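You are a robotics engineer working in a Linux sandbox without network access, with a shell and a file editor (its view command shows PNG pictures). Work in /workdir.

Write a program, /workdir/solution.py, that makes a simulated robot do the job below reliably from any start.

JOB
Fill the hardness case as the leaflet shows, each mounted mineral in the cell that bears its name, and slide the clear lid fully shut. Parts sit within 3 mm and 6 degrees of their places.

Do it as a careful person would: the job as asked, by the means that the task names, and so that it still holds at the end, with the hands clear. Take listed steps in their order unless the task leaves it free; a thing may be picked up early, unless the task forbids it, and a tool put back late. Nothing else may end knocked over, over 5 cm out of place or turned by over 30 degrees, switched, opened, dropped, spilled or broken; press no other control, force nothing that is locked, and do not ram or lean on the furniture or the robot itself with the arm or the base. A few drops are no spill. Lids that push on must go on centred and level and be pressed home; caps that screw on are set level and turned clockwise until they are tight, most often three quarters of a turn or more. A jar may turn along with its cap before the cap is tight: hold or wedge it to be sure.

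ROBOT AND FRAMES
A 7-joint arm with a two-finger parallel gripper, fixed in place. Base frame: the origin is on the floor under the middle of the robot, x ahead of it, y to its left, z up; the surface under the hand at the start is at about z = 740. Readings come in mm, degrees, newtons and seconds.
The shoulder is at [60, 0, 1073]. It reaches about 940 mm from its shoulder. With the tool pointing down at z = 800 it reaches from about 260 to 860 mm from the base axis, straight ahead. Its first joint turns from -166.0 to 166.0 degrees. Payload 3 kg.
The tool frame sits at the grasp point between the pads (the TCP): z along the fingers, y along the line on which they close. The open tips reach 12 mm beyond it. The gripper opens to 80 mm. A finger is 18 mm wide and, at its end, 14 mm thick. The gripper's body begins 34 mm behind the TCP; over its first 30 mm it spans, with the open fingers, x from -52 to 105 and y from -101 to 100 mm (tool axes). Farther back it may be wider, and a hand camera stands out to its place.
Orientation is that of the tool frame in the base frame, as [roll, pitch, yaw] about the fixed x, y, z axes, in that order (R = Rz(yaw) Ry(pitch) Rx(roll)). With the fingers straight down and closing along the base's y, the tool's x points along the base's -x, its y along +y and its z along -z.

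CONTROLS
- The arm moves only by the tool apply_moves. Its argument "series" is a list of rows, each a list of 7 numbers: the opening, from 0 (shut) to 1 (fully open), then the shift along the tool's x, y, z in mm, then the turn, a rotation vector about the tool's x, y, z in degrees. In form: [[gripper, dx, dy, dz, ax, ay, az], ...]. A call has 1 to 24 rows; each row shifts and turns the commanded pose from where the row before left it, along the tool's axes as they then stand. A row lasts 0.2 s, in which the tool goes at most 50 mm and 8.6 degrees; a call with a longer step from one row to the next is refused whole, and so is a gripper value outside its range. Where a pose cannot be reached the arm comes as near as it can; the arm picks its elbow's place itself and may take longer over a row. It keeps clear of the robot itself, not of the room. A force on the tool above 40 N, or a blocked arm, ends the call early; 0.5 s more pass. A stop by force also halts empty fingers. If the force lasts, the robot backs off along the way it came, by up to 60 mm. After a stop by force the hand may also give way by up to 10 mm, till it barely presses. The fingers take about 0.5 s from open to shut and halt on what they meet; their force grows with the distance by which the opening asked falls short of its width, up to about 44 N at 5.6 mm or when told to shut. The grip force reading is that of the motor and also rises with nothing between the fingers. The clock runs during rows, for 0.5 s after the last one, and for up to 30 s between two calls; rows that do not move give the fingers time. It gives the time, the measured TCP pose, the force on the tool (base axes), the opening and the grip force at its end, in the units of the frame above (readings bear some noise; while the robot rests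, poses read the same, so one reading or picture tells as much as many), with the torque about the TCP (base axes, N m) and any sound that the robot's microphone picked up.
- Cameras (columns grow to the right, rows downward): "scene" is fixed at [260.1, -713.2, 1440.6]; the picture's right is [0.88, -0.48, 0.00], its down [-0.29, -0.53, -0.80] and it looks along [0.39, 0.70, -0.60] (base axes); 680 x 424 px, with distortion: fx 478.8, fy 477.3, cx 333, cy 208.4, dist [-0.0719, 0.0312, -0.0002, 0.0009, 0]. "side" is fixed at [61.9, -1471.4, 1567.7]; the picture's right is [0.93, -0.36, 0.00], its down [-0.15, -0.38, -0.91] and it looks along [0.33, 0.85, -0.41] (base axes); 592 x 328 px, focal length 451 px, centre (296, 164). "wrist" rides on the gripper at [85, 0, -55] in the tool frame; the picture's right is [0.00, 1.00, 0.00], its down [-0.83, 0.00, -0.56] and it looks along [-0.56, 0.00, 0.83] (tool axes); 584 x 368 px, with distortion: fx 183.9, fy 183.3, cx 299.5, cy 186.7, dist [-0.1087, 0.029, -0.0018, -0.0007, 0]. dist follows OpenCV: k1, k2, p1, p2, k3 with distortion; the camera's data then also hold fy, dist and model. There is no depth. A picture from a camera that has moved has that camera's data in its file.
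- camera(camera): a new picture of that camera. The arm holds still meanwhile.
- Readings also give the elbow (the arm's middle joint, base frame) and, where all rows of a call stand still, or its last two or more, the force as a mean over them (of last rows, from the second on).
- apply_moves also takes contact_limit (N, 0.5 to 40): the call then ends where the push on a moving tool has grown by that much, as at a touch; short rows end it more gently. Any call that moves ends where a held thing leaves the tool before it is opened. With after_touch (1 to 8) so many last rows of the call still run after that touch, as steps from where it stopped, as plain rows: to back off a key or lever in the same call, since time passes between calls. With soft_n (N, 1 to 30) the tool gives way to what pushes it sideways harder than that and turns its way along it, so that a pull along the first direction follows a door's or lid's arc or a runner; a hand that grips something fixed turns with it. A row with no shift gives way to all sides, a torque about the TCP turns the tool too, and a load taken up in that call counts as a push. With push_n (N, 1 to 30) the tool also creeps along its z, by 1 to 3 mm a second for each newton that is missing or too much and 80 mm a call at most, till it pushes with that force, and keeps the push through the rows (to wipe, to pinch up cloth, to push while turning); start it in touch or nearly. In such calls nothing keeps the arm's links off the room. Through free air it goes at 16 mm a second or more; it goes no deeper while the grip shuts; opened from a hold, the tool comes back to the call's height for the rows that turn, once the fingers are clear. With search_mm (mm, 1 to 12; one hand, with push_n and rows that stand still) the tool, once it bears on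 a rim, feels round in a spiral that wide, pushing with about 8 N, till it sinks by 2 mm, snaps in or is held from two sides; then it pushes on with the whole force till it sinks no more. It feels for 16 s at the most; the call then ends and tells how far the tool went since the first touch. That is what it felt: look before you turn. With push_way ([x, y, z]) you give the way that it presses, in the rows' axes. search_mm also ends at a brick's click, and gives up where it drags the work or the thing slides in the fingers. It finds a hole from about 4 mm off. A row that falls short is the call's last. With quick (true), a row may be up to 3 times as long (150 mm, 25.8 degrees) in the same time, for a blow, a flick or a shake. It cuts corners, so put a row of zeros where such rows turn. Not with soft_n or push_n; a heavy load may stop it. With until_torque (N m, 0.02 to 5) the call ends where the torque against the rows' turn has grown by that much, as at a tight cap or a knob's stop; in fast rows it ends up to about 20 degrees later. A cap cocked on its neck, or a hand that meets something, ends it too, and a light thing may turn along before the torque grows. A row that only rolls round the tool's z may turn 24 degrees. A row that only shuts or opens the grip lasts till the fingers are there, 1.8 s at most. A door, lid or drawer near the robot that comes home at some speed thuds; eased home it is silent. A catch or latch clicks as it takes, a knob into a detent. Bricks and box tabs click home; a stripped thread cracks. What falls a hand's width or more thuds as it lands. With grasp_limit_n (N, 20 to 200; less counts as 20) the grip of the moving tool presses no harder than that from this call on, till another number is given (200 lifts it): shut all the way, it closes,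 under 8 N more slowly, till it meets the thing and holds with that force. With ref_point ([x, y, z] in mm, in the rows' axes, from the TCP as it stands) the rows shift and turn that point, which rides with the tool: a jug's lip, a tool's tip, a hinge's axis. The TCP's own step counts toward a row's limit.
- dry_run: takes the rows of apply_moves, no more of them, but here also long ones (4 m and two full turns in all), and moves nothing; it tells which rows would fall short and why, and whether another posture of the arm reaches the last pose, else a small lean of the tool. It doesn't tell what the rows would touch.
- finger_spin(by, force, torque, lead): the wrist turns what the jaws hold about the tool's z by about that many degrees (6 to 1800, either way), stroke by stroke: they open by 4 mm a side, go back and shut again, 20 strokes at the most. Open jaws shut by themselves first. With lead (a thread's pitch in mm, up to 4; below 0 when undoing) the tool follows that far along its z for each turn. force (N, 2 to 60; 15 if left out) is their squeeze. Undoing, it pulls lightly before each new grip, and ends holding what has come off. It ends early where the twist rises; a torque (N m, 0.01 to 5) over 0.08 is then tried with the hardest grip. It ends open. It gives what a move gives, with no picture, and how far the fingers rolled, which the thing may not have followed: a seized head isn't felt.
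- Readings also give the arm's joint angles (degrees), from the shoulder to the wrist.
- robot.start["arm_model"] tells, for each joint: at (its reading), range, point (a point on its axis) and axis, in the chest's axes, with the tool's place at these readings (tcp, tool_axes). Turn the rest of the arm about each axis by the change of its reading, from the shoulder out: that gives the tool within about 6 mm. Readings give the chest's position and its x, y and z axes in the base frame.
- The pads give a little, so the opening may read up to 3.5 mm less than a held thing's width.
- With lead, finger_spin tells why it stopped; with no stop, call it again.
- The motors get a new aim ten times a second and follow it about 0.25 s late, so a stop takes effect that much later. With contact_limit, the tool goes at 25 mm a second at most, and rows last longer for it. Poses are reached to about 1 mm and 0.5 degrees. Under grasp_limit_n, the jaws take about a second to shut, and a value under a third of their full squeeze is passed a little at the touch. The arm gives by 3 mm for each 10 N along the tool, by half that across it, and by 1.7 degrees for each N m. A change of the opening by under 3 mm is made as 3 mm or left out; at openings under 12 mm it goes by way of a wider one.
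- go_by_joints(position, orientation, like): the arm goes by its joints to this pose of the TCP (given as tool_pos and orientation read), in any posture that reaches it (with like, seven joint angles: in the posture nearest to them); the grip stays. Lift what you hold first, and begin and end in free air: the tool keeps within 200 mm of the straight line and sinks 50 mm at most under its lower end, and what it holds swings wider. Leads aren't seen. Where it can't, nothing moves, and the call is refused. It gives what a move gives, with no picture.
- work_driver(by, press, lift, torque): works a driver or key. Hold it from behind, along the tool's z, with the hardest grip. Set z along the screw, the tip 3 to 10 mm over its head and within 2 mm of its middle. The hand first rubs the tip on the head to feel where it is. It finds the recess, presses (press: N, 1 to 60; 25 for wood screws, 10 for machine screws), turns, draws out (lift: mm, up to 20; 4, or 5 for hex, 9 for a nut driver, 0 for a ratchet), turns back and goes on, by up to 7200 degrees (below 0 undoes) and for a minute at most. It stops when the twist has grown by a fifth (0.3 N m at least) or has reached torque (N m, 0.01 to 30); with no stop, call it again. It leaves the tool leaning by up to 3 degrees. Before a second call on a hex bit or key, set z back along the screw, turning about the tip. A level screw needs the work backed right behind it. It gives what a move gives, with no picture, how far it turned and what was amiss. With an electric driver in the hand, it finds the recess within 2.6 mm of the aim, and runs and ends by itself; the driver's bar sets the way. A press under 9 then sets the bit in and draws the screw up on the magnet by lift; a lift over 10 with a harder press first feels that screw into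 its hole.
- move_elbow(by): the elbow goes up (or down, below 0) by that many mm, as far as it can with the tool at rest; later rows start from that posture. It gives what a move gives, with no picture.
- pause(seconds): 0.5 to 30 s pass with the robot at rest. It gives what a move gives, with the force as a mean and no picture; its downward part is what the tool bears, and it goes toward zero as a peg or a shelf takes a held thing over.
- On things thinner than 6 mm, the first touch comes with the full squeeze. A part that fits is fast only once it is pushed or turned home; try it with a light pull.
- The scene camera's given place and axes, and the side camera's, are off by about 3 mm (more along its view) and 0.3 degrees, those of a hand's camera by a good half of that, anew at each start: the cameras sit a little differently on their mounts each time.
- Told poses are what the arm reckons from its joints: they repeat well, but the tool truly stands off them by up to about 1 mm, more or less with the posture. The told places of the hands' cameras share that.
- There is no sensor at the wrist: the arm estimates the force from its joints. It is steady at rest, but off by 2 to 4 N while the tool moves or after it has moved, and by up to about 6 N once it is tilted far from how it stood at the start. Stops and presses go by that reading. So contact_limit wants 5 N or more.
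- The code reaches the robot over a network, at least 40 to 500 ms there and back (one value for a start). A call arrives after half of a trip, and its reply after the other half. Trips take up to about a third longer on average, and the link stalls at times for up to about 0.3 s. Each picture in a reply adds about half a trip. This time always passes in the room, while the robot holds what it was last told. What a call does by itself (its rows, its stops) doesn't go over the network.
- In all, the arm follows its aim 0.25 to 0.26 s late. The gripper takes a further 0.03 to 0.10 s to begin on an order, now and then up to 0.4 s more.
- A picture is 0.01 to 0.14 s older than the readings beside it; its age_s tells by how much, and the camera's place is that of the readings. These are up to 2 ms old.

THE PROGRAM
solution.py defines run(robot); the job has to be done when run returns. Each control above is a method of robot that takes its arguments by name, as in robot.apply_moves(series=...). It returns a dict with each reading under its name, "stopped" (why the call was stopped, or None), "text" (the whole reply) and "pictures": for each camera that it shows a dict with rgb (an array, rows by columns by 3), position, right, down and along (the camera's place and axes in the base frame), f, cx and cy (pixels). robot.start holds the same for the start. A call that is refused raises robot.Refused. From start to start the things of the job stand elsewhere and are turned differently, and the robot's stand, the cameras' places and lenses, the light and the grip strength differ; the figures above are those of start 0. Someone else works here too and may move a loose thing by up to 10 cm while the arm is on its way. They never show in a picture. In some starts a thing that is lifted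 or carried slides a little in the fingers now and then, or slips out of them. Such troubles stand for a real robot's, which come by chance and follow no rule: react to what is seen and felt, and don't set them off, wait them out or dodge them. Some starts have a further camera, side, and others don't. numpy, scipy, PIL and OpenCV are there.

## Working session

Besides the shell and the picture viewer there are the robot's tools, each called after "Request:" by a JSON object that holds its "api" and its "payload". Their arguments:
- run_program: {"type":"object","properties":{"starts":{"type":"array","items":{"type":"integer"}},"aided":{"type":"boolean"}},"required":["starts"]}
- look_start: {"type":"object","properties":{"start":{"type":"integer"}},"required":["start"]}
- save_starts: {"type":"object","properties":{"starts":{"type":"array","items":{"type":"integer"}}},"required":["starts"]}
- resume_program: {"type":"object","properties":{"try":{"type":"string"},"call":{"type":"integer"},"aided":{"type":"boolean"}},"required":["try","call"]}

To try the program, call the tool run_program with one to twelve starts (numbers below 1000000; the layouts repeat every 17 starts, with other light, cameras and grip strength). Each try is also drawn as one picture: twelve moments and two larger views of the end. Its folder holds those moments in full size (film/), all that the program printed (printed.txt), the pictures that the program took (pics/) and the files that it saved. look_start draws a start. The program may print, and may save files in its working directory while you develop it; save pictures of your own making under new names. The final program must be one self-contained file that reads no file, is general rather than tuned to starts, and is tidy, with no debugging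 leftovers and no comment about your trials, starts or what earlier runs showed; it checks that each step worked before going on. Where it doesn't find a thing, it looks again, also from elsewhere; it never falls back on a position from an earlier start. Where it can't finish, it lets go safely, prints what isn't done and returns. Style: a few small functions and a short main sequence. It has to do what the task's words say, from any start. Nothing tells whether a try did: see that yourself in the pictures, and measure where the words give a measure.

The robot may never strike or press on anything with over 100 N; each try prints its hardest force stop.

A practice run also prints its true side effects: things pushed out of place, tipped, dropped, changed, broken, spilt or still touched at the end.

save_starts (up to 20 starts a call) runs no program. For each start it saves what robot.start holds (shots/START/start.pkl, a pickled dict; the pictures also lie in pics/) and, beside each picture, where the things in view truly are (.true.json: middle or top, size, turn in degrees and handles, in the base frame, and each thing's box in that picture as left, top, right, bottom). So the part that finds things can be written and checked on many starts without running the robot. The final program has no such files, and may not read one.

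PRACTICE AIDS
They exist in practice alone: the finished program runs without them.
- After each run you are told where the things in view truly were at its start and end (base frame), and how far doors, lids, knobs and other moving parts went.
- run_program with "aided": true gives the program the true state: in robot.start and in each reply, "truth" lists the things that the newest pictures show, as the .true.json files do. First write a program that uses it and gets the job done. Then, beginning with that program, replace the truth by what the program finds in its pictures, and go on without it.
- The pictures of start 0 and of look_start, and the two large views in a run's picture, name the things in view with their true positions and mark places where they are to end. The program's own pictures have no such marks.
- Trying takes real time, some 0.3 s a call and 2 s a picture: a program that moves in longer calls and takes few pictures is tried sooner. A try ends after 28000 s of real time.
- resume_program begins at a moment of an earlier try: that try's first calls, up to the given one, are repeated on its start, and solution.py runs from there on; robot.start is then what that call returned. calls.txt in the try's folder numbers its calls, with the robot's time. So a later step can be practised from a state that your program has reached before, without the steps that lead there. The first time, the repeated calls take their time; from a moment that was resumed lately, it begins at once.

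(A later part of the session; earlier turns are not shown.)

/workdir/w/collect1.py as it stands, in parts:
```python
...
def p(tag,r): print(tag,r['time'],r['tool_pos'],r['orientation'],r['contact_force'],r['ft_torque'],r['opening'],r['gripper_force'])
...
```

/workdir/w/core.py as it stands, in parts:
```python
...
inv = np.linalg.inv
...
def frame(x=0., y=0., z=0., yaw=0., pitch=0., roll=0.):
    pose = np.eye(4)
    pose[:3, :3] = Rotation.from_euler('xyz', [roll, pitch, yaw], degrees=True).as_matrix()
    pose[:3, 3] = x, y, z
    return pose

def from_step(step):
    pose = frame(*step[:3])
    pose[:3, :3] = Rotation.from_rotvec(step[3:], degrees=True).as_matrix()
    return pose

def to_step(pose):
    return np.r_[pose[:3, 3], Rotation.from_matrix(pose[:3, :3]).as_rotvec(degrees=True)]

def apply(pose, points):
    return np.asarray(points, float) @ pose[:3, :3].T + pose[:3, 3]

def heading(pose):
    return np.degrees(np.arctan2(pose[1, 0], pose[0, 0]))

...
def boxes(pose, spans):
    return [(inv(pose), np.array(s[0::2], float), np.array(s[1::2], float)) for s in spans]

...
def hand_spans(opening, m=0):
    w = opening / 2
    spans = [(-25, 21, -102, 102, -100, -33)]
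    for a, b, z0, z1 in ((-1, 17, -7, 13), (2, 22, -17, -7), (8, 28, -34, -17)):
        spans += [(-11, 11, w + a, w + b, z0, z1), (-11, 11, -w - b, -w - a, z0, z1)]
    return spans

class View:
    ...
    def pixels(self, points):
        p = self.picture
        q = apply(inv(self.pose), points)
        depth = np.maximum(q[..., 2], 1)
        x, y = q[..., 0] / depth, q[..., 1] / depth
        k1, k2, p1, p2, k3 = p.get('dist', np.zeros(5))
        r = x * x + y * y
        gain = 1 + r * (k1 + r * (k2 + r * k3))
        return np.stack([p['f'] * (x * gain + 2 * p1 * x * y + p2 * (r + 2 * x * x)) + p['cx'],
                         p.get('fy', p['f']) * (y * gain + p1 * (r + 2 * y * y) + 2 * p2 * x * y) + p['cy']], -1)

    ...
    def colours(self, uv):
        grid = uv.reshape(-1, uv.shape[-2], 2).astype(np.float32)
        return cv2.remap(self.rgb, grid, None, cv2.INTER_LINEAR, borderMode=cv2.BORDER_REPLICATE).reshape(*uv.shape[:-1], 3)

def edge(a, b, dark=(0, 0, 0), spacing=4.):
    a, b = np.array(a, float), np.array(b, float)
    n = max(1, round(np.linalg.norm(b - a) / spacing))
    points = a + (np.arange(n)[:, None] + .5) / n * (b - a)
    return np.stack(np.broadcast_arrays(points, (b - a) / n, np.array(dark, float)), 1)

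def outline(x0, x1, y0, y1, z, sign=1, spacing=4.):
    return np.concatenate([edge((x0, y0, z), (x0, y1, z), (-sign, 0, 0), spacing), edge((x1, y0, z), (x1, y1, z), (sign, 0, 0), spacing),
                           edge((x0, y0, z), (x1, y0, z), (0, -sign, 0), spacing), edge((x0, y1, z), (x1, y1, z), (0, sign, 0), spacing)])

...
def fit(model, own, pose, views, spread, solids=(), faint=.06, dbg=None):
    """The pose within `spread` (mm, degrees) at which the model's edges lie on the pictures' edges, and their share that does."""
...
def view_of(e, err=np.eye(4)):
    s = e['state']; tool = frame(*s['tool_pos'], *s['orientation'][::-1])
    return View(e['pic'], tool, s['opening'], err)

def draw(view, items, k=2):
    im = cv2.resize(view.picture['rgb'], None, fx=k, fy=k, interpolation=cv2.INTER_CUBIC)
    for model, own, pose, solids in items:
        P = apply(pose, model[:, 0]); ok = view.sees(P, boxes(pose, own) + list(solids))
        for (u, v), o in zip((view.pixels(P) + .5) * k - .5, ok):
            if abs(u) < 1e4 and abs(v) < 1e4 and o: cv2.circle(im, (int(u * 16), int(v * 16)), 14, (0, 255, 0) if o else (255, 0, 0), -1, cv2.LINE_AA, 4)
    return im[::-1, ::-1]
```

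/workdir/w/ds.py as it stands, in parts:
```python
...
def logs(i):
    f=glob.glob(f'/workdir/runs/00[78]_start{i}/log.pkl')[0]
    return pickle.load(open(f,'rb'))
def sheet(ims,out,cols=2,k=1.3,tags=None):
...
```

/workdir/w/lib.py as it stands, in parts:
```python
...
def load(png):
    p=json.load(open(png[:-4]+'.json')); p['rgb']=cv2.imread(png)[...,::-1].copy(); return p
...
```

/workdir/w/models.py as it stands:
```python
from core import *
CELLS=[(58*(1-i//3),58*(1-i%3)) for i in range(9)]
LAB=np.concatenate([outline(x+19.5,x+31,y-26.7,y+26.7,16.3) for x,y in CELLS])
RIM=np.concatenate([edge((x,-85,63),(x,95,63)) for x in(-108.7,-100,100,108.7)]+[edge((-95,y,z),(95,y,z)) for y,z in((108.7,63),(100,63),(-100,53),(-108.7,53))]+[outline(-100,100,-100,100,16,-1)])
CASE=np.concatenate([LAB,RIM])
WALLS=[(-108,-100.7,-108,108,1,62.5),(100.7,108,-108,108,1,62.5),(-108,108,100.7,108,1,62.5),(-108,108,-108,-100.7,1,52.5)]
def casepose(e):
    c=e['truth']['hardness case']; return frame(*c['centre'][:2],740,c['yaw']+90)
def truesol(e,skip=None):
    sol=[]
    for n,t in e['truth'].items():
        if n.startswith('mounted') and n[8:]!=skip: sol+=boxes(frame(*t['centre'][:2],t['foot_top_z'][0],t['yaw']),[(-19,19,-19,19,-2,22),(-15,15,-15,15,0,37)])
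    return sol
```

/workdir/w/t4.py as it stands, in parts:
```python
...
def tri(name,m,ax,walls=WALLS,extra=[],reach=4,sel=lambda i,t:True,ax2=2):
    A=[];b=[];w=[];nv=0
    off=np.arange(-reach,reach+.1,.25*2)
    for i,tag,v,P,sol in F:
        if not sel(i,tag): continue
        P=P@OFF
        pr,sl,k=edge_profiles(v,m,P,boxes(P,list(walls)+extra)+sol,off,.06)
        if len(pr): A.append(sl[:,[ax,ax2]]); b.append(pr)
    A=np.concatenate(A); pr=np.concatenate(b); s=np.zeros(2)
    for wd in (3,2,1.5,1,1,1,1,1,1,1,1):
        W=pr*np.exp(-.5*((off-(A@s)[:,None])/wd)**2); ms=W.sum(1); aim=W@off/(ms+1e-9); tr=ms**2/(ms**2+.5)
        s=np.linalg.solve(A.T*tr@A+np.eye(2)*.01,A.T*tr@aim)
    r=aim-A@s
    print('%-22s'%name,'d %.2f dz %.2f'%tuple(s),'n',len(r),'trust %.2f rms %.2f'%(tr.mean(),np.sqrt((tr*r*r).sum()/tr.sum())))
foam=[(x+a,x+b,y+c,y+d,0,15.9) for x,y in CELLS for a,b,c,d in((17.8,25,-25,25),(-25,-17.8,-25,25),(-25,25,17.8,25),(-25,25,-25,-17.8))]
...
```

View /workdir/w/a.png

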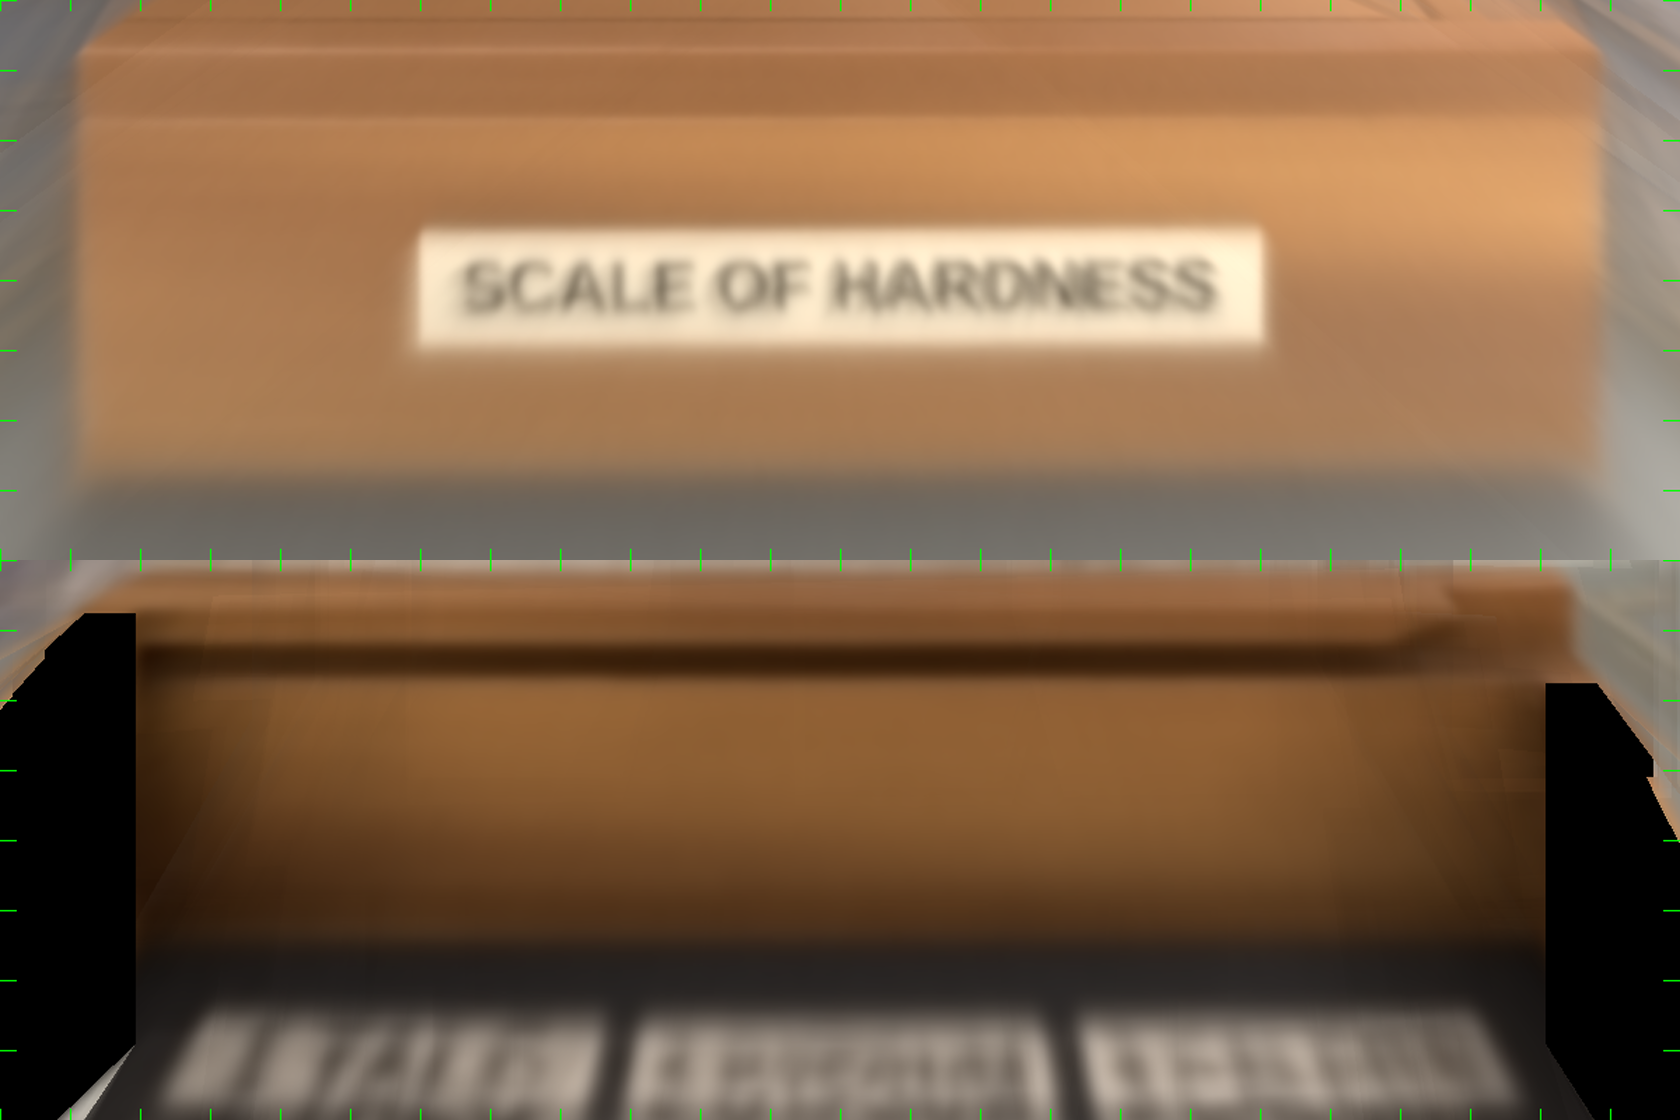

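```bash
cd /workdir/w; cat >> models.py <<'E'
from scipy.optimize import least_squares
PLATE=np.concatenate([edge((-109,-60,37.5),(-109,60,37.5),(0,0,1)),edge((-109,-60,20.5),(-109,60,20.5),(0,0,-1))]+[edge((-109,60.3*s,21),(-109,60.3*s,37),(0,s,0),2) for s in(1,-1)])
def calibrate(views,poses):
    marks=np.array([(x,y,z) for x in(-70,70) for y in(-70,70) for z in(16,50)])
    def miss(p):
        err=from_step(p[:6]); case=frame(*p[6:])
        return np.r_[np.ravel([apply(v.told@err@inv(v.told)@P,marks)-apply(case,marks) for v,P in zip(views,poses)])/.8, p[:3]/1.5,p[3:6]/.2,(p[8]-740)/.5]
    r=least_squares(miss,np.r_[np.zeros(6),poses[0][:3,3],heading(poses[0])])
    return from_step(r.x[:6]),frame(*r.x[6:]),r
TOP=outline(-17,17,-17,17,10,spacing=3)
MOUNT=np.concatenate([TOP,outline(-17,17,-17,17,-10,0,3)]+[edge((x,y,-9),(x,y,9),spacing=3) for x in(-17,17) for y in(-17,17)])
MBODY=[(-16.7,16.7,-16.7,16.7,-9.7,9.7),(-12,12,-12,12,9,23)]
def mountpose(e,n):
    t=e['truth']['mounted '+n]; return frame(*t['centre'][:2],t['foot_top_z'][0]+10,t['yaw'])
NAMES='talc gypsum calcite fluorite apatite orthoclase quartz topaz corundum'.split()
E
cat > t6.py <<'E'
from models import *; from ds import *
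ERR={}
np.set_printoptions(suppress=True,linewidth=200)
for i in range(17):
    L=logs(i); es=[e for e in L if e['tag'][:4]=='case']
    vs=[view_of(e) for e in es]; Ps=[fit(CASE,WALLS,casepose(e),[v],[5,5,4,1,1,3])[0] for e,v in zip(es,vs)]
    err,c,r=calibrate(vs,Ps); ERR[i]=err
    print(i,np.round(to_step(err),2),np.round(to_step(inv(casepose(es[0]))@c),2)[[0,1,2,5]],'rms %.2f'%(r.fun[:-7].std()*.8), 'moved' if np.abs(casepose(es[0])-casepose(es[-1])).max()>.5 else '')
pickle.dump(ERR,open('err.pkl','wb'))
ims=[];tg=[]
for i in range(6):
    for e in logs(i):
        if e['tag'][:5] in('above','hover'):
            n=e['tag'].split()[1]; v=view_of(e,ERR[i]); T=mountpose(e,n); sol=truesol(e,n)+boxes(casepose(e),WALLS)
            if e['tag'][:5]=='above':
                k=NAMES.index(n); T=v.tool@frame(0,0,12,0,0,180); v.hand=boxes(v.tool,hand_spans(37))
                P,s=fit(MOUNT,MBODY,T,[v],[4,2,9,.5,4,.5],sol)
                print(i,e['tag'],np.round(to_step(frame(roll=180)@inv(v.tool)@P),2),round(s,2))
            else:
                P,s=fit(MOUNT,MBODY,T,[v],[5,5,1,.3,.3,8],sol)
                print(i,e['tag'],np.round(to_step(inv(T)@P),2),round(s,2))
            if i in(1,3,4) and n in('gypsum','calcite','quartz','apatite'):
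                im=draw(v,[(MOUNT,MBODY,P,sol)],3); u,w=(np.array([584,368])-v.pixels(P[:3,3]))*3; u=int(u);w=int(w)
                ims.append(im[w-150:w+130,u-150:u+150]); tg.append('%d %s'%(i,e['tag']))
sheet(ims,'a.png',6,1,tg)
E
python t6.py
```

```text
0 [ 1.37  0.79 -2.21 -0.19  0.02 -0.  ] [-0.73  0.66 -0.3   0.22] rms 0.17 
1 [-0.26  0.48 -1.31 -0.06 -0.06 -0.03] [-1.03  1.31 -0.24 -0.31] rms 0.09 
2 [ 0.2   0.37 -0.55  0.06 -0.01 -0.02] [ 0.54  0.55 -0.21 -0.21] rms 0.17 
3 [ 0.79 -0.2  -0.2  -0.18 -0.06 -0.07] [-0.07  2.31  0.09 -0.27] rms 0.16 
4 [ 0.33  0.94  0.16 -0.09  0.12  0.02] [-0.87  0.16  0.08  0.09] rms 0.17 
5 [ 0.64  1.42 -0.92 -0.07  0.03  0.03] [-0.61  0.26 -0.2  -0.2 ] rms 0.09 
6 [ 2.11 -0.22 -3.29  0.09 -0.05 -0.11] [-0.02  0.44 -0.29 -0.43] rms 0.11 
7 [ 2.66 -0.07  0.35 -0.01  0.17  0.06] [ 0.96 -0.21  0.07  0.1 ] rms 0.14 
8 [-0.61  1.02 -0.14 -0.15  0.05  0.03] [ 0.25  0.77 -0.33  0.1 ] rms 0.15 
9 [-0.11  1.11 -0.41  0.    0.02  0.03] [ 0.4  -0.42  0.02 -0.04] rms 0.12 
10 [ 0.17  0.52 -0.68 -0.11  0.04 -0.04] [-0.32 -0.62 -0.12  0.01] rms 0.19 
11 [ 1.03  1.92 -0.02 -0.08 -0.02 -0.02] [ 0.46  0.18 -0.08  0.46] rms 0.10 
12 [ 0.89 -0.03 -3.17  0.03 -0.06 -0.05] [ 0.67  0.29 -0.1   0.44] rms 0.12 
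13 [-0.62  0.37 -0.67 -0.07 -0.01 -0.01] [ 0.12 -0.08 -0.09 -0.58] rms 0.11 
14 [-0.34  2.48 -2.25  0.06  0.05  0.01] [ 0.89  0.   -0.19 -0.59] rms 0.16 
15 [0.   0.02 1.56 0.06 0.09 0.06] [ 0.   -0.18  0.06 -0.21] rms 0.09 
16 [ 0.07  0.34 -3.23 -0.01 -0.01 -0.05] [-0.6  -0.11 -0.22  0.35] rms 0.14 
0 hover talc [-0.63 -0.65 -0.1  -0.    0.05  0.39] 0.74
0 above talc [  1.57  -0.54 -15.28  -0.01  -2.04  -0.02] 0.58
0 hover calcite [ 3.07 -0.02 -0.06  0.   -0.03  0.12] 0.7
0 above calcite [  0.27  -0.69 -12.1    0.01  -0.89   0.  ] 0.62
0 hover gypsum [-0.16 -1.07 -0.22  0.06  0.    0.23] 0.75
0 above gypsum [  1.48  -0.65 -15.15  -0.02  -1.21  -0.03] 0.61
0 hover fluorite [-1.8   0.31 -0.15 -0.   -0.04  0.3 ] 0.68
0 above fluorite [  0.01  -0.27 -12.69  -0.01   0.37   0.  ] 0.56
0 hover orthoclase [-3.    0.24 -0.04 -0.    0.02  0.36] 0.69
0 above orthoclase [ -1.    -0.61 -15.04   0.01  -1.66   0.04] 0.61
0 hover apatite [ 0.96 -0.44 -0.14  0.    0.05  0.27] 0.7
0 above apatite [ -3.96  -1.65 -16.54   0.03   4.9   -0.01] 0.62
0 hover quartz [ 0.82 -0.39 -0.14 -0.    0.04  0.33] 0.71
0 above quartz [  0.61  -0.35 -12.65   0.03   0.02   0.04] 0.76
0 hover corundum [ 0.34  2.97 -0.07  0.03  0.    0.08] 0.67
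0 above corundum [  0.04  -0.58 -12.26   0.03   0.55   0.04] 0.78
0 hover topaz [-0.19  0.63 -0.04 -0.03 -0.   -0.84] 0.64
0 above topaz [  0.23  -0.67 -14.14   0.01   0.21  -0.01] 0.76
1 hover calcite [ 0.8  -1.64 -0.14  0.    0.04  0.02] 0.72
1 above calcite [  1.03  -0.58 -12.7    0.01   2.83   0.  ] 0.66
1 hover gypsum [ 0.25  2.04 -0.02  0.   -0.01  0.4 ] 0.68
1 above gypsum [  0.39  -0.41 -13.08   0.01   2.64  -0.01] 0.62
1 hover fluorite [-1.62 -1.12 -0.25  0.05  0.   -0.4 ] 0.73
1 above fluorite [  1.76  -0.46 -13.48   0.02   3.7    0.  ] 0.67
1 hover orthoclase [ 1.1   0.85 -0.12 -0.01  0.    0.02] 0.66
1 above orthoclase [ -0.27  -0.35 -13.45  -0.     2.38  -0.06] 0.64
1 hover apatite [-0.74 -1.92 -0.26  0.04  0.   -0.39] 0.71
1 above apatite [  2.66  -0.47 -14.06   0.01   0.95  -0.05] 0.59
1 hover quartz [-1.67 -2.21 -0.18  0.01 -0.   -0.32] 0.71
1 above quartz [ -0.04  -0.37 -13.43   0.02  -0.05   0.01] 0.66
1 hover corundum [-1.12 -0.83 -0.12  0.01 -0.   -0.71] 0.64
1 above corundum [  0.21  -0.68 -17.2    0.02   0.86   0.01] 0.67
1 hover topaz [-1.49 -0.21 -0.07  0.01 -0.   -0.4 ] 0.66
1 above topaz [  1.6   -0.67 -12.43  -0.     0.4   -0.03] 0.71
2 hover talc [-0.54  0.29 -0.01  0.04  0.    0.14] 0.69
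2 above talc [ -1.29  -0.79 -12.36   0.02  -0.97   0.06] 0.58
2 hover calcite [-0.62  0.53  0.04  0.03 -0.   -0.22] 0.69
2 hover fluorite [-0.87 -1.33 -0.04 -0.01 -0.    0.11] 0.68
2 above fluorite [  0.86  -0.44 -12.84   0.06   3.05   0.1 ] 0.64
2 hover orthoclase [-0.72 -1.55 -0.08 -0.02  0.    0.26] 0.71
2 above orthoclase [  1.28  -0.71 -19.59   0.02   1.21   0.05] 0.62
2 hover quartz [-0.8   0.38 -0.03  0.03 -0.   -0.29] 0.68
2 above quartz [ -0.55  -0.65 -13.2    0.03  -1.25   0.  ] 0.69
2 hover corundum [ 0.49  2.01 -0.03  0.01 -0.    0.42] 0.66
2 hover corundum [-1.82 -0.22  0.03  0.    0.01  0.03] 0.7
2 above corundum [ -0.95  -0.85 -12.9   -0.01   0.42   0.01] 0.63
2 hover topaz [ 0.23  0.71 -0.05 -0.   -0.04 -0.21] 0.69
2 above topaz [ -0.09  -0.58 -11.51  -0.04  -0.46  -0.05] 0.63
3 hover talc [ 1.82  0.76  0.02 -0.03 -0.   -0.64] 0.69
3 above talc [  1.49  -0.86 -13.78  -0.04   0.42  -0.09] 0.66
3 hover calcite [-1.96 -0.25  0.05  0.04 -0.   -0.7 ] 0.69
3 above calcite [  1.78  -0.96 -13.93   0.    -1.95   0.03] 0.61
3 hover gypsum [-0.07  1.56 -0.01  0.   -0.05 -0.53] 0.66
3 above gypsum [  0.86  -0.77 -14.94   0.01   1.53   0.03] 0.69
3 hover fluorite [-1.84 -0.64  0.03  0.04 -0.   -0.4 ] 0.71
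3 above fluorite [  1.42  -0.72 -12.7    0.02   2.95   0.02] 0.69
3 hover orthoclase [-1.41 -1.21  0.11  0.01  0.03  0.58] 0.67
3 above orthoclase [ -1.82  -0.88 -11.97   0.     2.93   0.01] 0.61
3 hover apatite [ 1.48 -1.21  0.07 -0.    0.03 -0.59] 0.71
3 above apatite [  1.91  -0.79 -13.84   0.03  -1.55  -0.01] 0.61
3 hover corundum [ 2.02 -1.9   0.08 -0.    0.01  0.02] 0.72
3 above corundum [  0.09  -0.93 -12.64  -0.01   0.45  -0.06] 0.67
3 hover topaz [-1.78 -2.2   0.02 -0.01  0.   -0.01] 0.68
3 above topaz [  1.47  -1.36 -14.82  -0.    -2.29   0.06] 0.64
4 hover talc [-0.1  -1.05  0.04  0.02  0.    0.4 ] 0.66
4 above talc [  1.07  -0.11 -15.36   0.04   0.28   0.02] 0.64
4 hover calcite [ 0.4   0.58  0.06 -0.    0.04 -0.07] 0.64
4 above calcite [  1.2   -0.35 -15.25   0.04   1.11   0.01] 0.63
4 hover fluorite [ 0.43 -0.59  0.03  0.03  0.   -0.22] 0.67
4 above fluorite [  2.3   -0.23 -12.79   0.03   3.22   0.05] 0.66
4 hover orthoclase [-1.08 -0.66  0.02 -0.   -0.05  0.4 ] 0.71
4 above orthoclase [  1.54  -0.28 -12.39   0.02   4.7    0.05] 0.65
4 hover apatite [ 0.23  0.25  0.06 -0.    0.04 -0.31] 0.68
4 above apatite [  1.24  -0.34 -13.08   0.02   1.85  -0.  ] 0.6
4 hover quartz [ 0.21 -0.85  0.01  0.   -0.02  0.06] 0.66
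4 above quartz [  0.12  -0.04 -12.34   0.    -0.08   0.02] 0.67
4 hover corundum [ 2.65 -0.19  0.08  0.   -0.02 -0.42] 0.72
4 above corundum [  0.56  -0.22 -12.12   0.01   0.17  -0.01] 0.68
4 hover topaz [ 0.58  0.17  0.06  0.01  0.   -0.54] 0.68
4 above topaz [  0.51  -0.18 -12.52   0.     0.29  -0.01] 0.65
5 hover talc [ 0.53  0.28 -0.01 -0.   -0.02 -0.16] 0.69
5 above talc [ -1.01  -0.76 -11.82   0.    -0.47  -0.02] 0.56
5 hover calcite [-0.1   0.49 -0.01 -0.   -0.03 -0.04] 0.65
5 above calcite [  0.96  -0.94 -22.78   0.01   1.06  -0.01] 0.69
5 hover gypsum [-0.43  0.6  -0.07 -0.   -0.   -0.15] 0.62
5 above gypsum [  0.45  -0.73 -15.86   0.01   1.54   0.05] 0.63
5 hover fluorite [ 0.41 -0.06 -0.13  0.05  0.    0.34] 0.7
5 above fluorite [ -1.58  -0.91 -11.06   0.02  -0.6    0.03] 0.58
5 hover orthoclase [-2.7  -0.04 -0.12  0.   -0.   -0.14] 0.65
5 above orthoclase [  1.44  -0.87 -14.7   -0.01   0.51  -0.07] 0.54
5 hover apatite [-0.67  0.6  -0.04  0.04  0.    0.04] 0.69
5 above apatite [ -0.46  -0.89 -14.02   0.     5.76   0.02] 0.65
5 hover quartz [-1.62 -0.4  -0.06 -0.    0.01  0.94] 0.69
5 above quartz [ -0.93  -1.16 -12.92   0.02   0.28   0.06] 0.7
5 hover corundum [ 1.93  0.47 -0.08 -0.   -0.    0.07] 0.64
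5 above corundum [ -0.16  -1.13 -11.92   0.03   0.25   0.02] 0.66
5 hover topaz [-1.55 -0.23 -0.14  0.   -0.02 -0.08] 0.63
5 above topaz [  0.67  -0.91 -12.7   -0.    -0.19   0.05] 0.68
```

View /workdir/w/a.png

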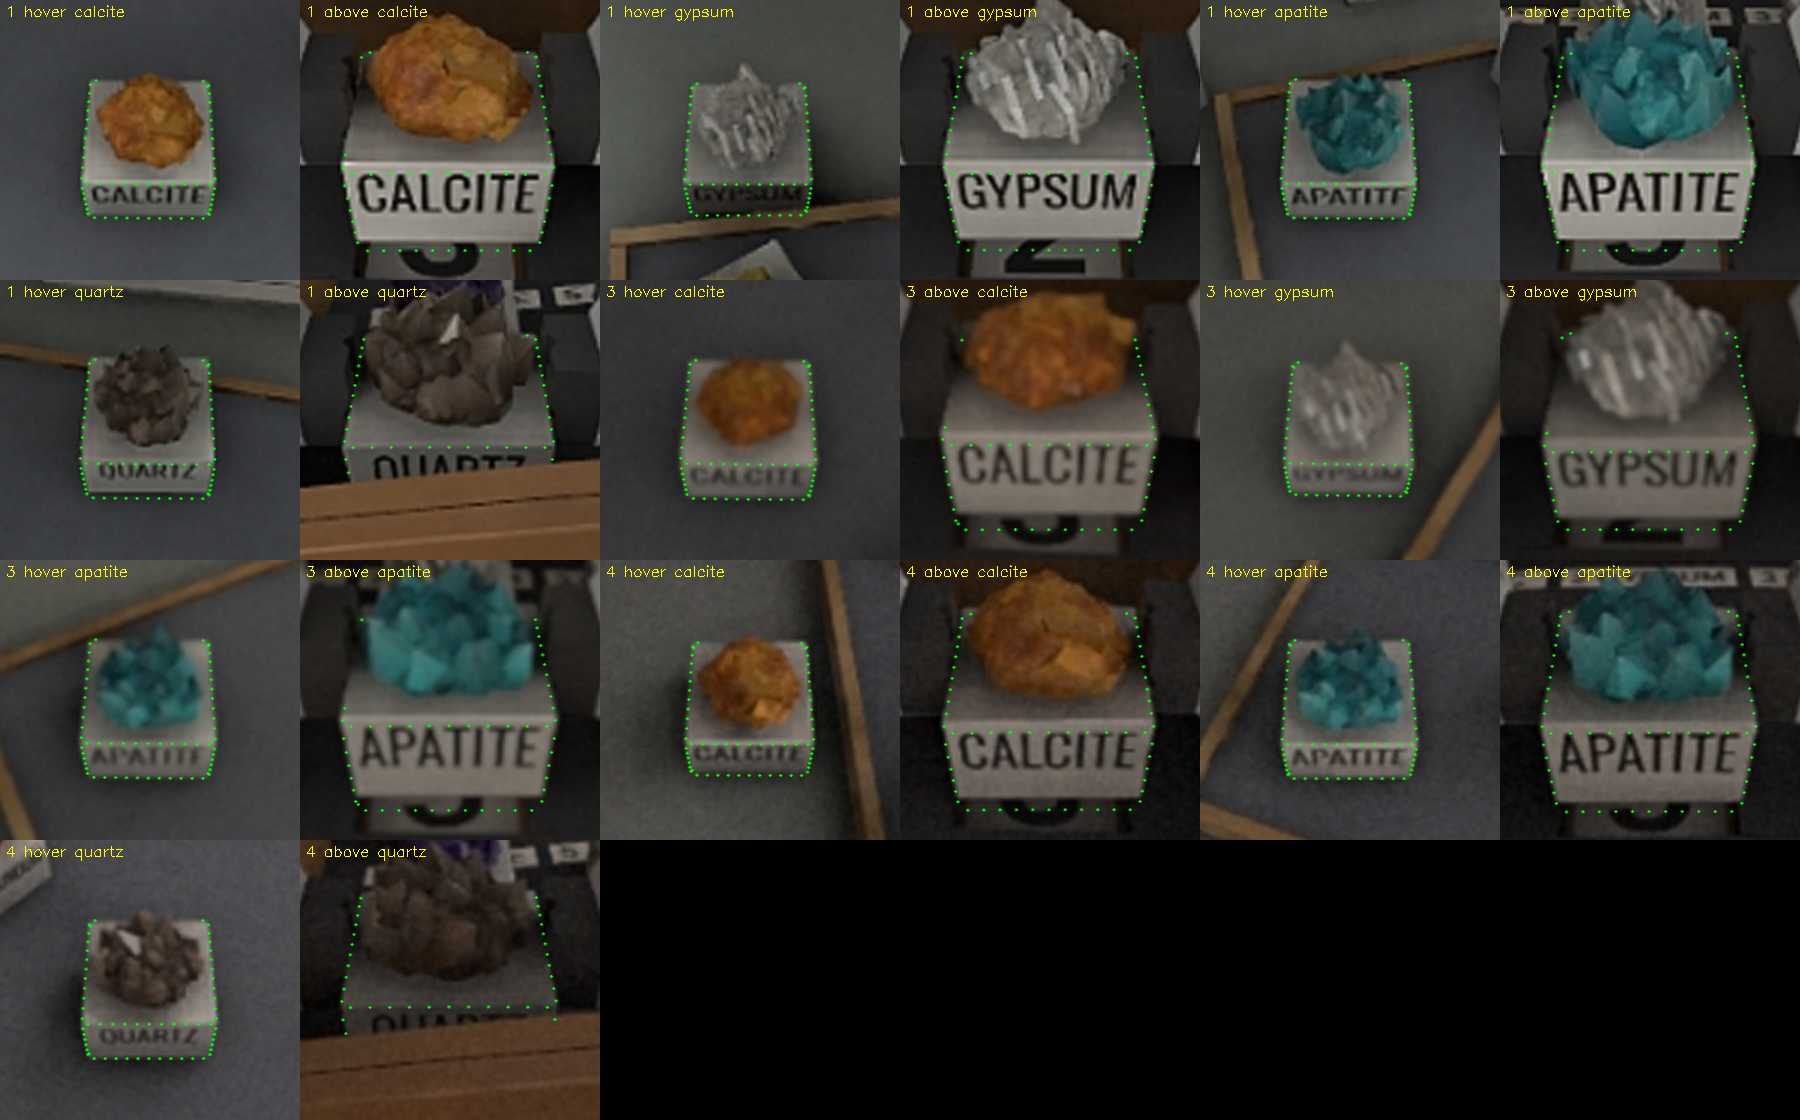

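```bash
cd /workdir/w; sed -i "s/ + p\['cx'\],/ + p['cx'] - .5,/; s/ + p\['cy'\]\], -1)/ + p['cy'] - .5], -1)/" core.py; cat > t7.py <<'E'
from models import *; from ds import *
ERR={}
np.set_printoptions(suppress=True,linewidth=200)
rs=[]
for i in range(17):
    L=logs(i); es=[e for e in L if e['tag'][:4]=='case']
    vs=[view_of(e) for e in es]; Ps=[fit(CASE,WALLS,casepose(e),[v],[5,5,4,1,1,3])[0] for e,v in zip(es,vs)]
    err,c,r=calibrate(vs,Ps); ERR[i]=err; rs.append(np.r_[to_step(err),to_step(inv(casepose(es[0]))@c)[[0,1,2,5]],r.fun[:-7].std()*.8])
print(np.round(np.mean(rs,0),2)); print(np.round(np.std(rs,0),2))
pickle.dump(ERR,open('err.pkl','wb'))
M=np.concatenate([edge((17,-17,-10),(17,17,-10),(0,0,-1),2)]+[edge((17,17*s,-9),(17,17*s,9),(0,s,0),2) for s in(1,-1)]+[edge((-16,17*s,10),(16,17*s,10),(0,s,0),2) for s in(1,-1)]+[edge((-17,-17,10),(-17,17,10),(-1,0,0),2)])
ims=[];tg=[]
for i in (1,4,5,0):
    for e in logs(i):
        if e['tag'][:5]=='above':
            n=e['tag'].split()[1]; v=view_of(e,ERR[i]); sol=truesol(e,n)+boxes(casepose(e),WALLS)
            T=v.tool@frame(0,0,12,0,0,180); v.hand=boxes(v.tool,hand_spans(38))
            P,s=fit(M,MBODY,T,[v],[4,2,9,.5,1,.5],sol)
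            print(i,e['tag'],np.round(to_step(inv(T)@P),2),round(s,2))
            Z,Y=np.meshgrid(np.arange(14,-14,-1/7),np.arange(-21,21,1/7),indexing='ij')
            im=v.colours(v.pixels(apply(P,np.stack([Y*0+17,Y,Z],-1))))*1.3
            for k in range(0,196,14): im[k,:6]=(0,255,0)
            ims.append(im); tg.append('%d'%i)
sheet(ims,'a.png',6,1,tg)
E
python t7.py
```

```text
[ 0.08  0.48 -0.93  0.03  0.   -0.01  0.02  0.25 -0.1  -0.03  0.12]
[0.89 0.74 1.35 0.09 0.06 0.04 0.6  0.67 0.13 0.32 0.03]
1 above calcite [-0.3  -0.42 -0.16 -0.02 -0.06  0.  ] 0.73
1 above gypsum [-1.26 -0.24 -0.15  0.01 -0.07  0.04] 0.71
1 above fluorite [ 0.19 -0.28 -0.86 -0.01 -0.08 -0.01] 0.68
1 above orthoclase [-0.22 -0.19 -1.22  0.03 -0.19 -0.02] 0.72
1 above apatite [ 1.1  -0.32 -1.11 -0.01 -0.06 -0.06] 0.7
1 above quartz [-0.15 -0.15 -1.58  0.   -0.02 -0.01] 0.64
1 above corundum [-0.73 -0.42 -5.69  0.    0.01  0.01] 0.74
1 above topaz [ 1.56 -0.54 -0.38  0.   -0.01 -0.  ] 0.59
4 above talc [-1.12  0.02 -2.32  0.03 -0.12  0.02] 0.72
4 above calcite [-0.61 -0.15 -2.25  0.   -0.14 -0.02] 0.72
4 above fluorite [ 0.65 -0.07 -0.09  0.   -0.07  0.06] 0.72
4 above orthoclase [-0.4  -0.1   0.45  0.01 -0.14  0.07] 0.71
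4 above apatite [-0.39 -0.15 -0.6   0.01 -0.18 -0.  ] 0.7
4 above quartz [-0.43  0.1  -0.3   0.01 -0.02  0.05] 0.66
4 above corundum [ 0.43 -0.03 -0.12  0.01  0.04 -0.01] 0.65
4 above topaz [ 0.28  0.01 -0.59 -0.   -0.02 -0.01] 0.58
5 above talc [-1.3  -0.49 -0.19  0.01 -0.06 -0.07] 0.64
5 above calcite [-0.66 -0.93 -9.08 -0.   -0.02  0.08] 0.72
5 above gypsum [-1.26 -0.56 -2.88 -0.02 -0.12  0.05] 0.66
5 above fluorite [-1.9  -0.69  0.43  0.01 -0.12  0.05] 0.67
5 above orthoclase [-0.36 -1.02  0.03  0.01 -0.16  0.05] 0.7
5 above apatite [-1.03 -0.66 -2.87 -0.02 -0.14 -0.04] 0.7
5 above quartz [ 0.46 -0.07 -4.57  0.01 -0.04  0.07] 0.6
5 above corundum [-0.45 -0.92 -0.16  0.    0.07  0.03] 0.59
5 above topaz [ 0.47 -0.74 -0.67  0.01 -0.03  0.09] 0.57
0 above talc [-1.   -0.35 -1.45  0.   -0.16  0.03] 0.66
0 above calcite [ 0.02 -0.46 -0.42 -0.   -0.11  0.02] 0.76
0 above gypsum [-0.52 -0.52 -1.05  0.01 -0.05  0.01] 0.63
0 above fluorite [-0.16 -0.06 -1.02  0.01  0.    0.  ] 0.69
0 above orthoclase [-1.36 -0.37 -3.44  0.01 -0.22  0.04] 0.76
0 above apatite [-0.18 -0.29 -0.52 -0.   -0.14 -0.02] 0.68
0 above quartz [ 0.38 -0.19 -0.7   0.01 -0.    0.03] 0.73
0 above corundum [-0.23 -0.4  -0.37  0.01  0.06  0.04] 0.79
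0 above topaz [ 0.12 -0.5  -2.28 -0.    0.   -0.02] 0.71
```

View /workdir/w/a.png

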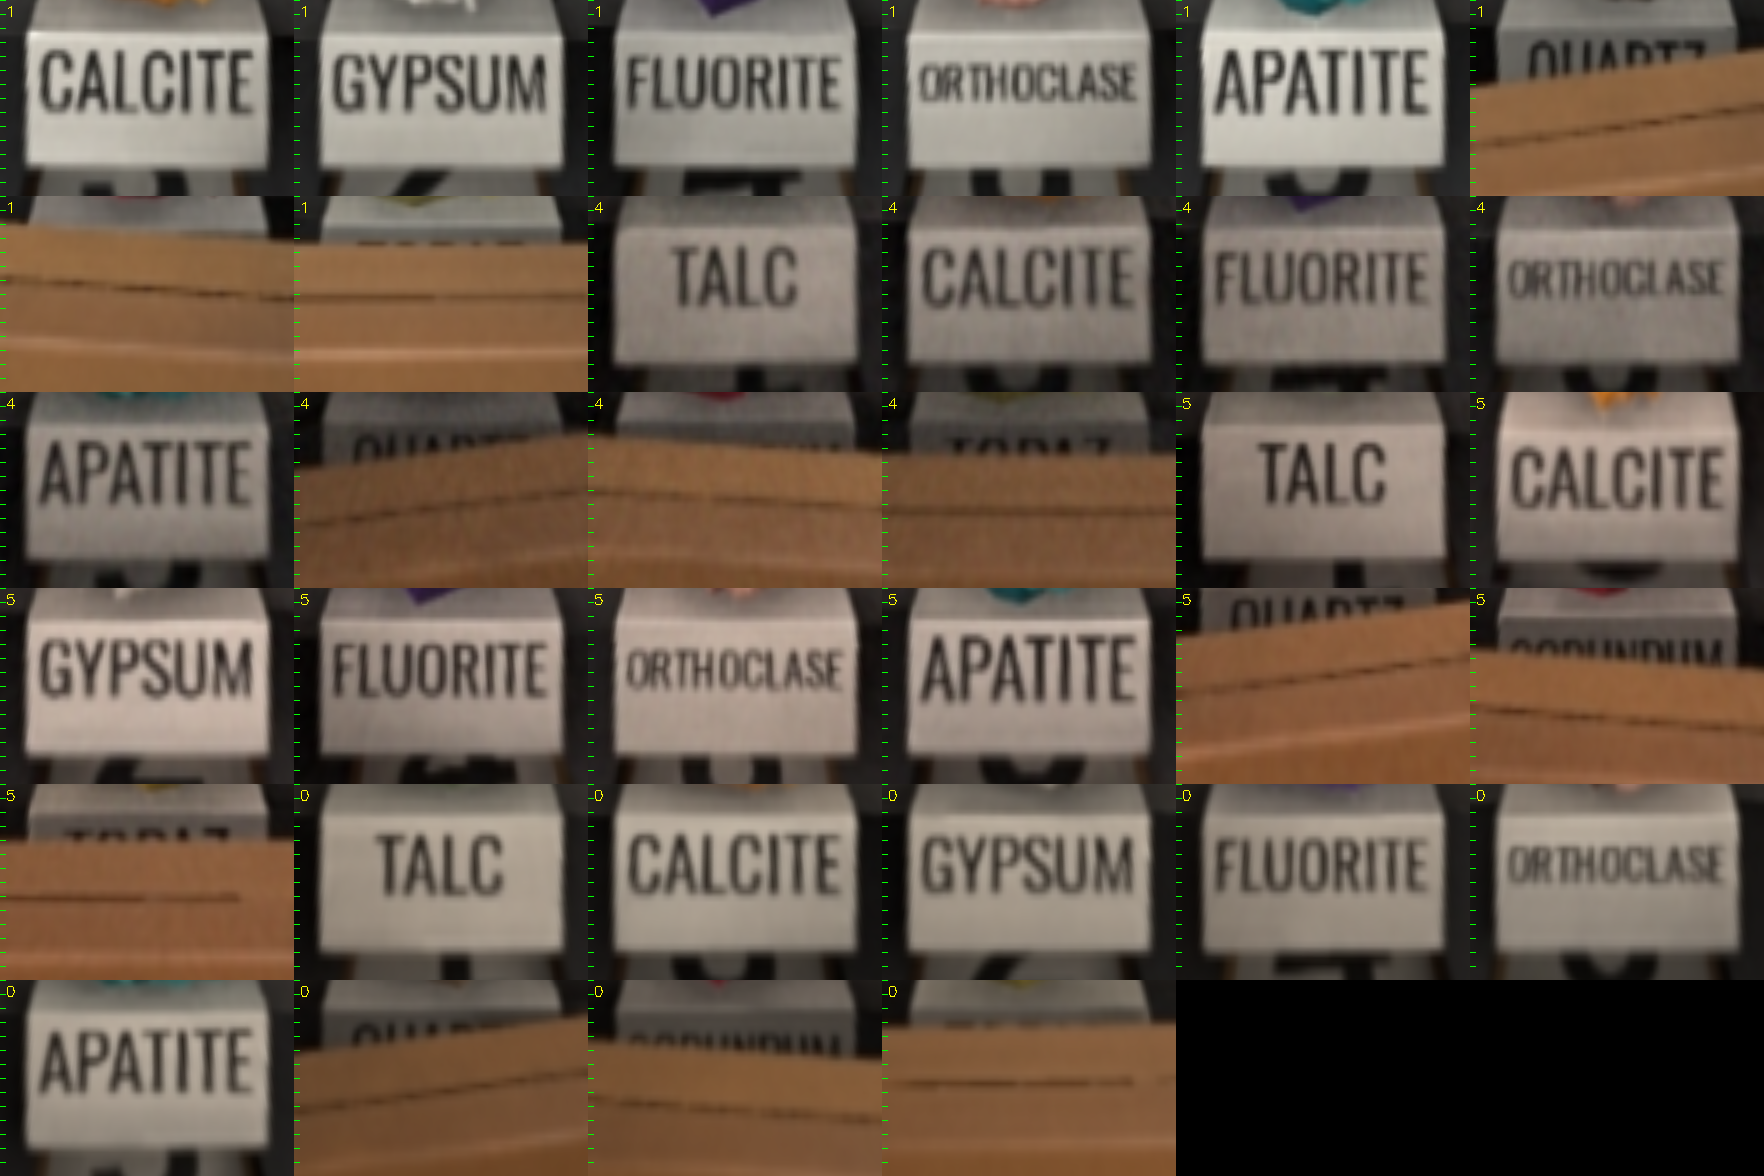

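```bash
cd /workdir/w; sed -i 's/16\.3/16.0/; s/,63)/,62.7)/g; s/,53)/,52.8)/g' models.py; cat >> models.py <<'E'
def turned(model,n=4): return np.concatenate([model@frame(yaw=360/n*k)[:3,:3].T for k in range(n)])
def mk(top=(0,0,0),text=True,H=9.5):
    f=[edge((17,-17,H),(17,17,H),top,3),edge((17,-17,-10),(17,17,-10),spacing=3),edge((17,17,-9),(17,17,9),spacing=3)]
    if text: f+=[edge((17,-13,6.5),(17,13,6.5),(0,0,-1),6),edge((17,-13,-1.7),(17,13,-1.7),(0,0,1),6)]
    return turned(np.concatenate(f))
MBODY=[(-16.7,16.7,-16.7,16.7,-9.7,9.2),(-12,12,-12,12,9,23)]
E
python t7.py | head -2; cat > t8.py <<'E'
from models import *; from ds import *
ERR=pickle.load(open('err.pkl','rb'))
np.set_printoptions(suppress=True,linewidth=200)
data=[]
for i in range(6):
    for e in logs(i):
        if e['tag'][:5]=='hover':
            n=e['tag'].split()[1]; v=view_of(e,ERR[i]); T=mountpose(e,n); sol=truesol(e,n)+boxes(casepose(e),WALLS)
            T=T@frame(yaw=90*round((heading(v.tool)-heading(T))/90)); data.append((i,n,v,T,sol))
rng=np.random.default_rng(1)
for name,M,sz in (('pol',mk((1,0,0),False),.1),('unk',mk(text=False),.1),('pol text',mk((1,0,0)),.1),('unk text',mk(),.1),('unk text z',mk(),8),('pol text z',mk((1,0,0)),8),('unk text H10',mk(H=10),.1),('unk text H9',mk(H=9),.1)):
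    r=[]
    for i,n,v,T,sol in data:
        P,s=fit(M,MBODY,T@frame(*rng.uniform(-3,3,2),0,rng.uniform(-4,4)),[v],[5,5,sz,.1,.1,8],sol); r.append(np.r_[to_step(inv(T)@P)[[0,1,2,5]],s])
    r=np.array(r); print('%-14s'%name,np.round(r.mean(0),2),np.round(r.std(0),2),np.round(np.abs(r).max(0),1))
E
python t8.py
```

```text
[ 0.08  0.39 -0.79  0.03  0.   -0.01  0.    0.27 -0.03 -0.03  0.13]
[0.89 0.74 1.35 0.09 0.06 0.04 0.6  0.67 0.14 0.32 0.03]
pol            [ 0.85 -0.51 -0.    0.04  0.69] [1.11 0.82 0.   0.3  0.03] [3.3 2.  0.  0.7 0.8]
unk            [ 0.14 -0.5   0.   -0.09  0.73] [0.95 0.82 0.   0.35 0.03] [2.8 2.  0.  0.8 0.8]
pol text       [ 0.11 -0.51  0.   -0.02  0.68] [0.76 0.81 0.   0.31 0.03] [2.  2.  0.  0.8 0.7]
unk text       [-0.18 -0.42  0.   -0.03  0.72] [0.68 0.85 0.   0.42 0.03] [1.5 1.9 0.  2.  0.8]
unk text z     [-0.06 -0.61  0.26 -0.01  0.72] [0.64 1.05 0.68 0.3  0.03] [1.5 5.3 2.7 0.7 0.8]
pol text z     [ 0.16 -0.5   0.13 -0.01  0.67] [0.7  0.82 0.46 0.29 0.03] [2.  2.  1.2 0.6 0.7]
unk text H10   [-0.11 -0.5  -0.   -0.05  0.71] [0.7  0.81 0.   0.36 0.03] [1.6 2.  0.  1.1 0.8]
unk text H9    [-0.16 -0.5   0.   -0.02  0.72] [0.69 0.81 0.   0.32 0.03] [1.7 2.  0.  0.8 0.8]
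```

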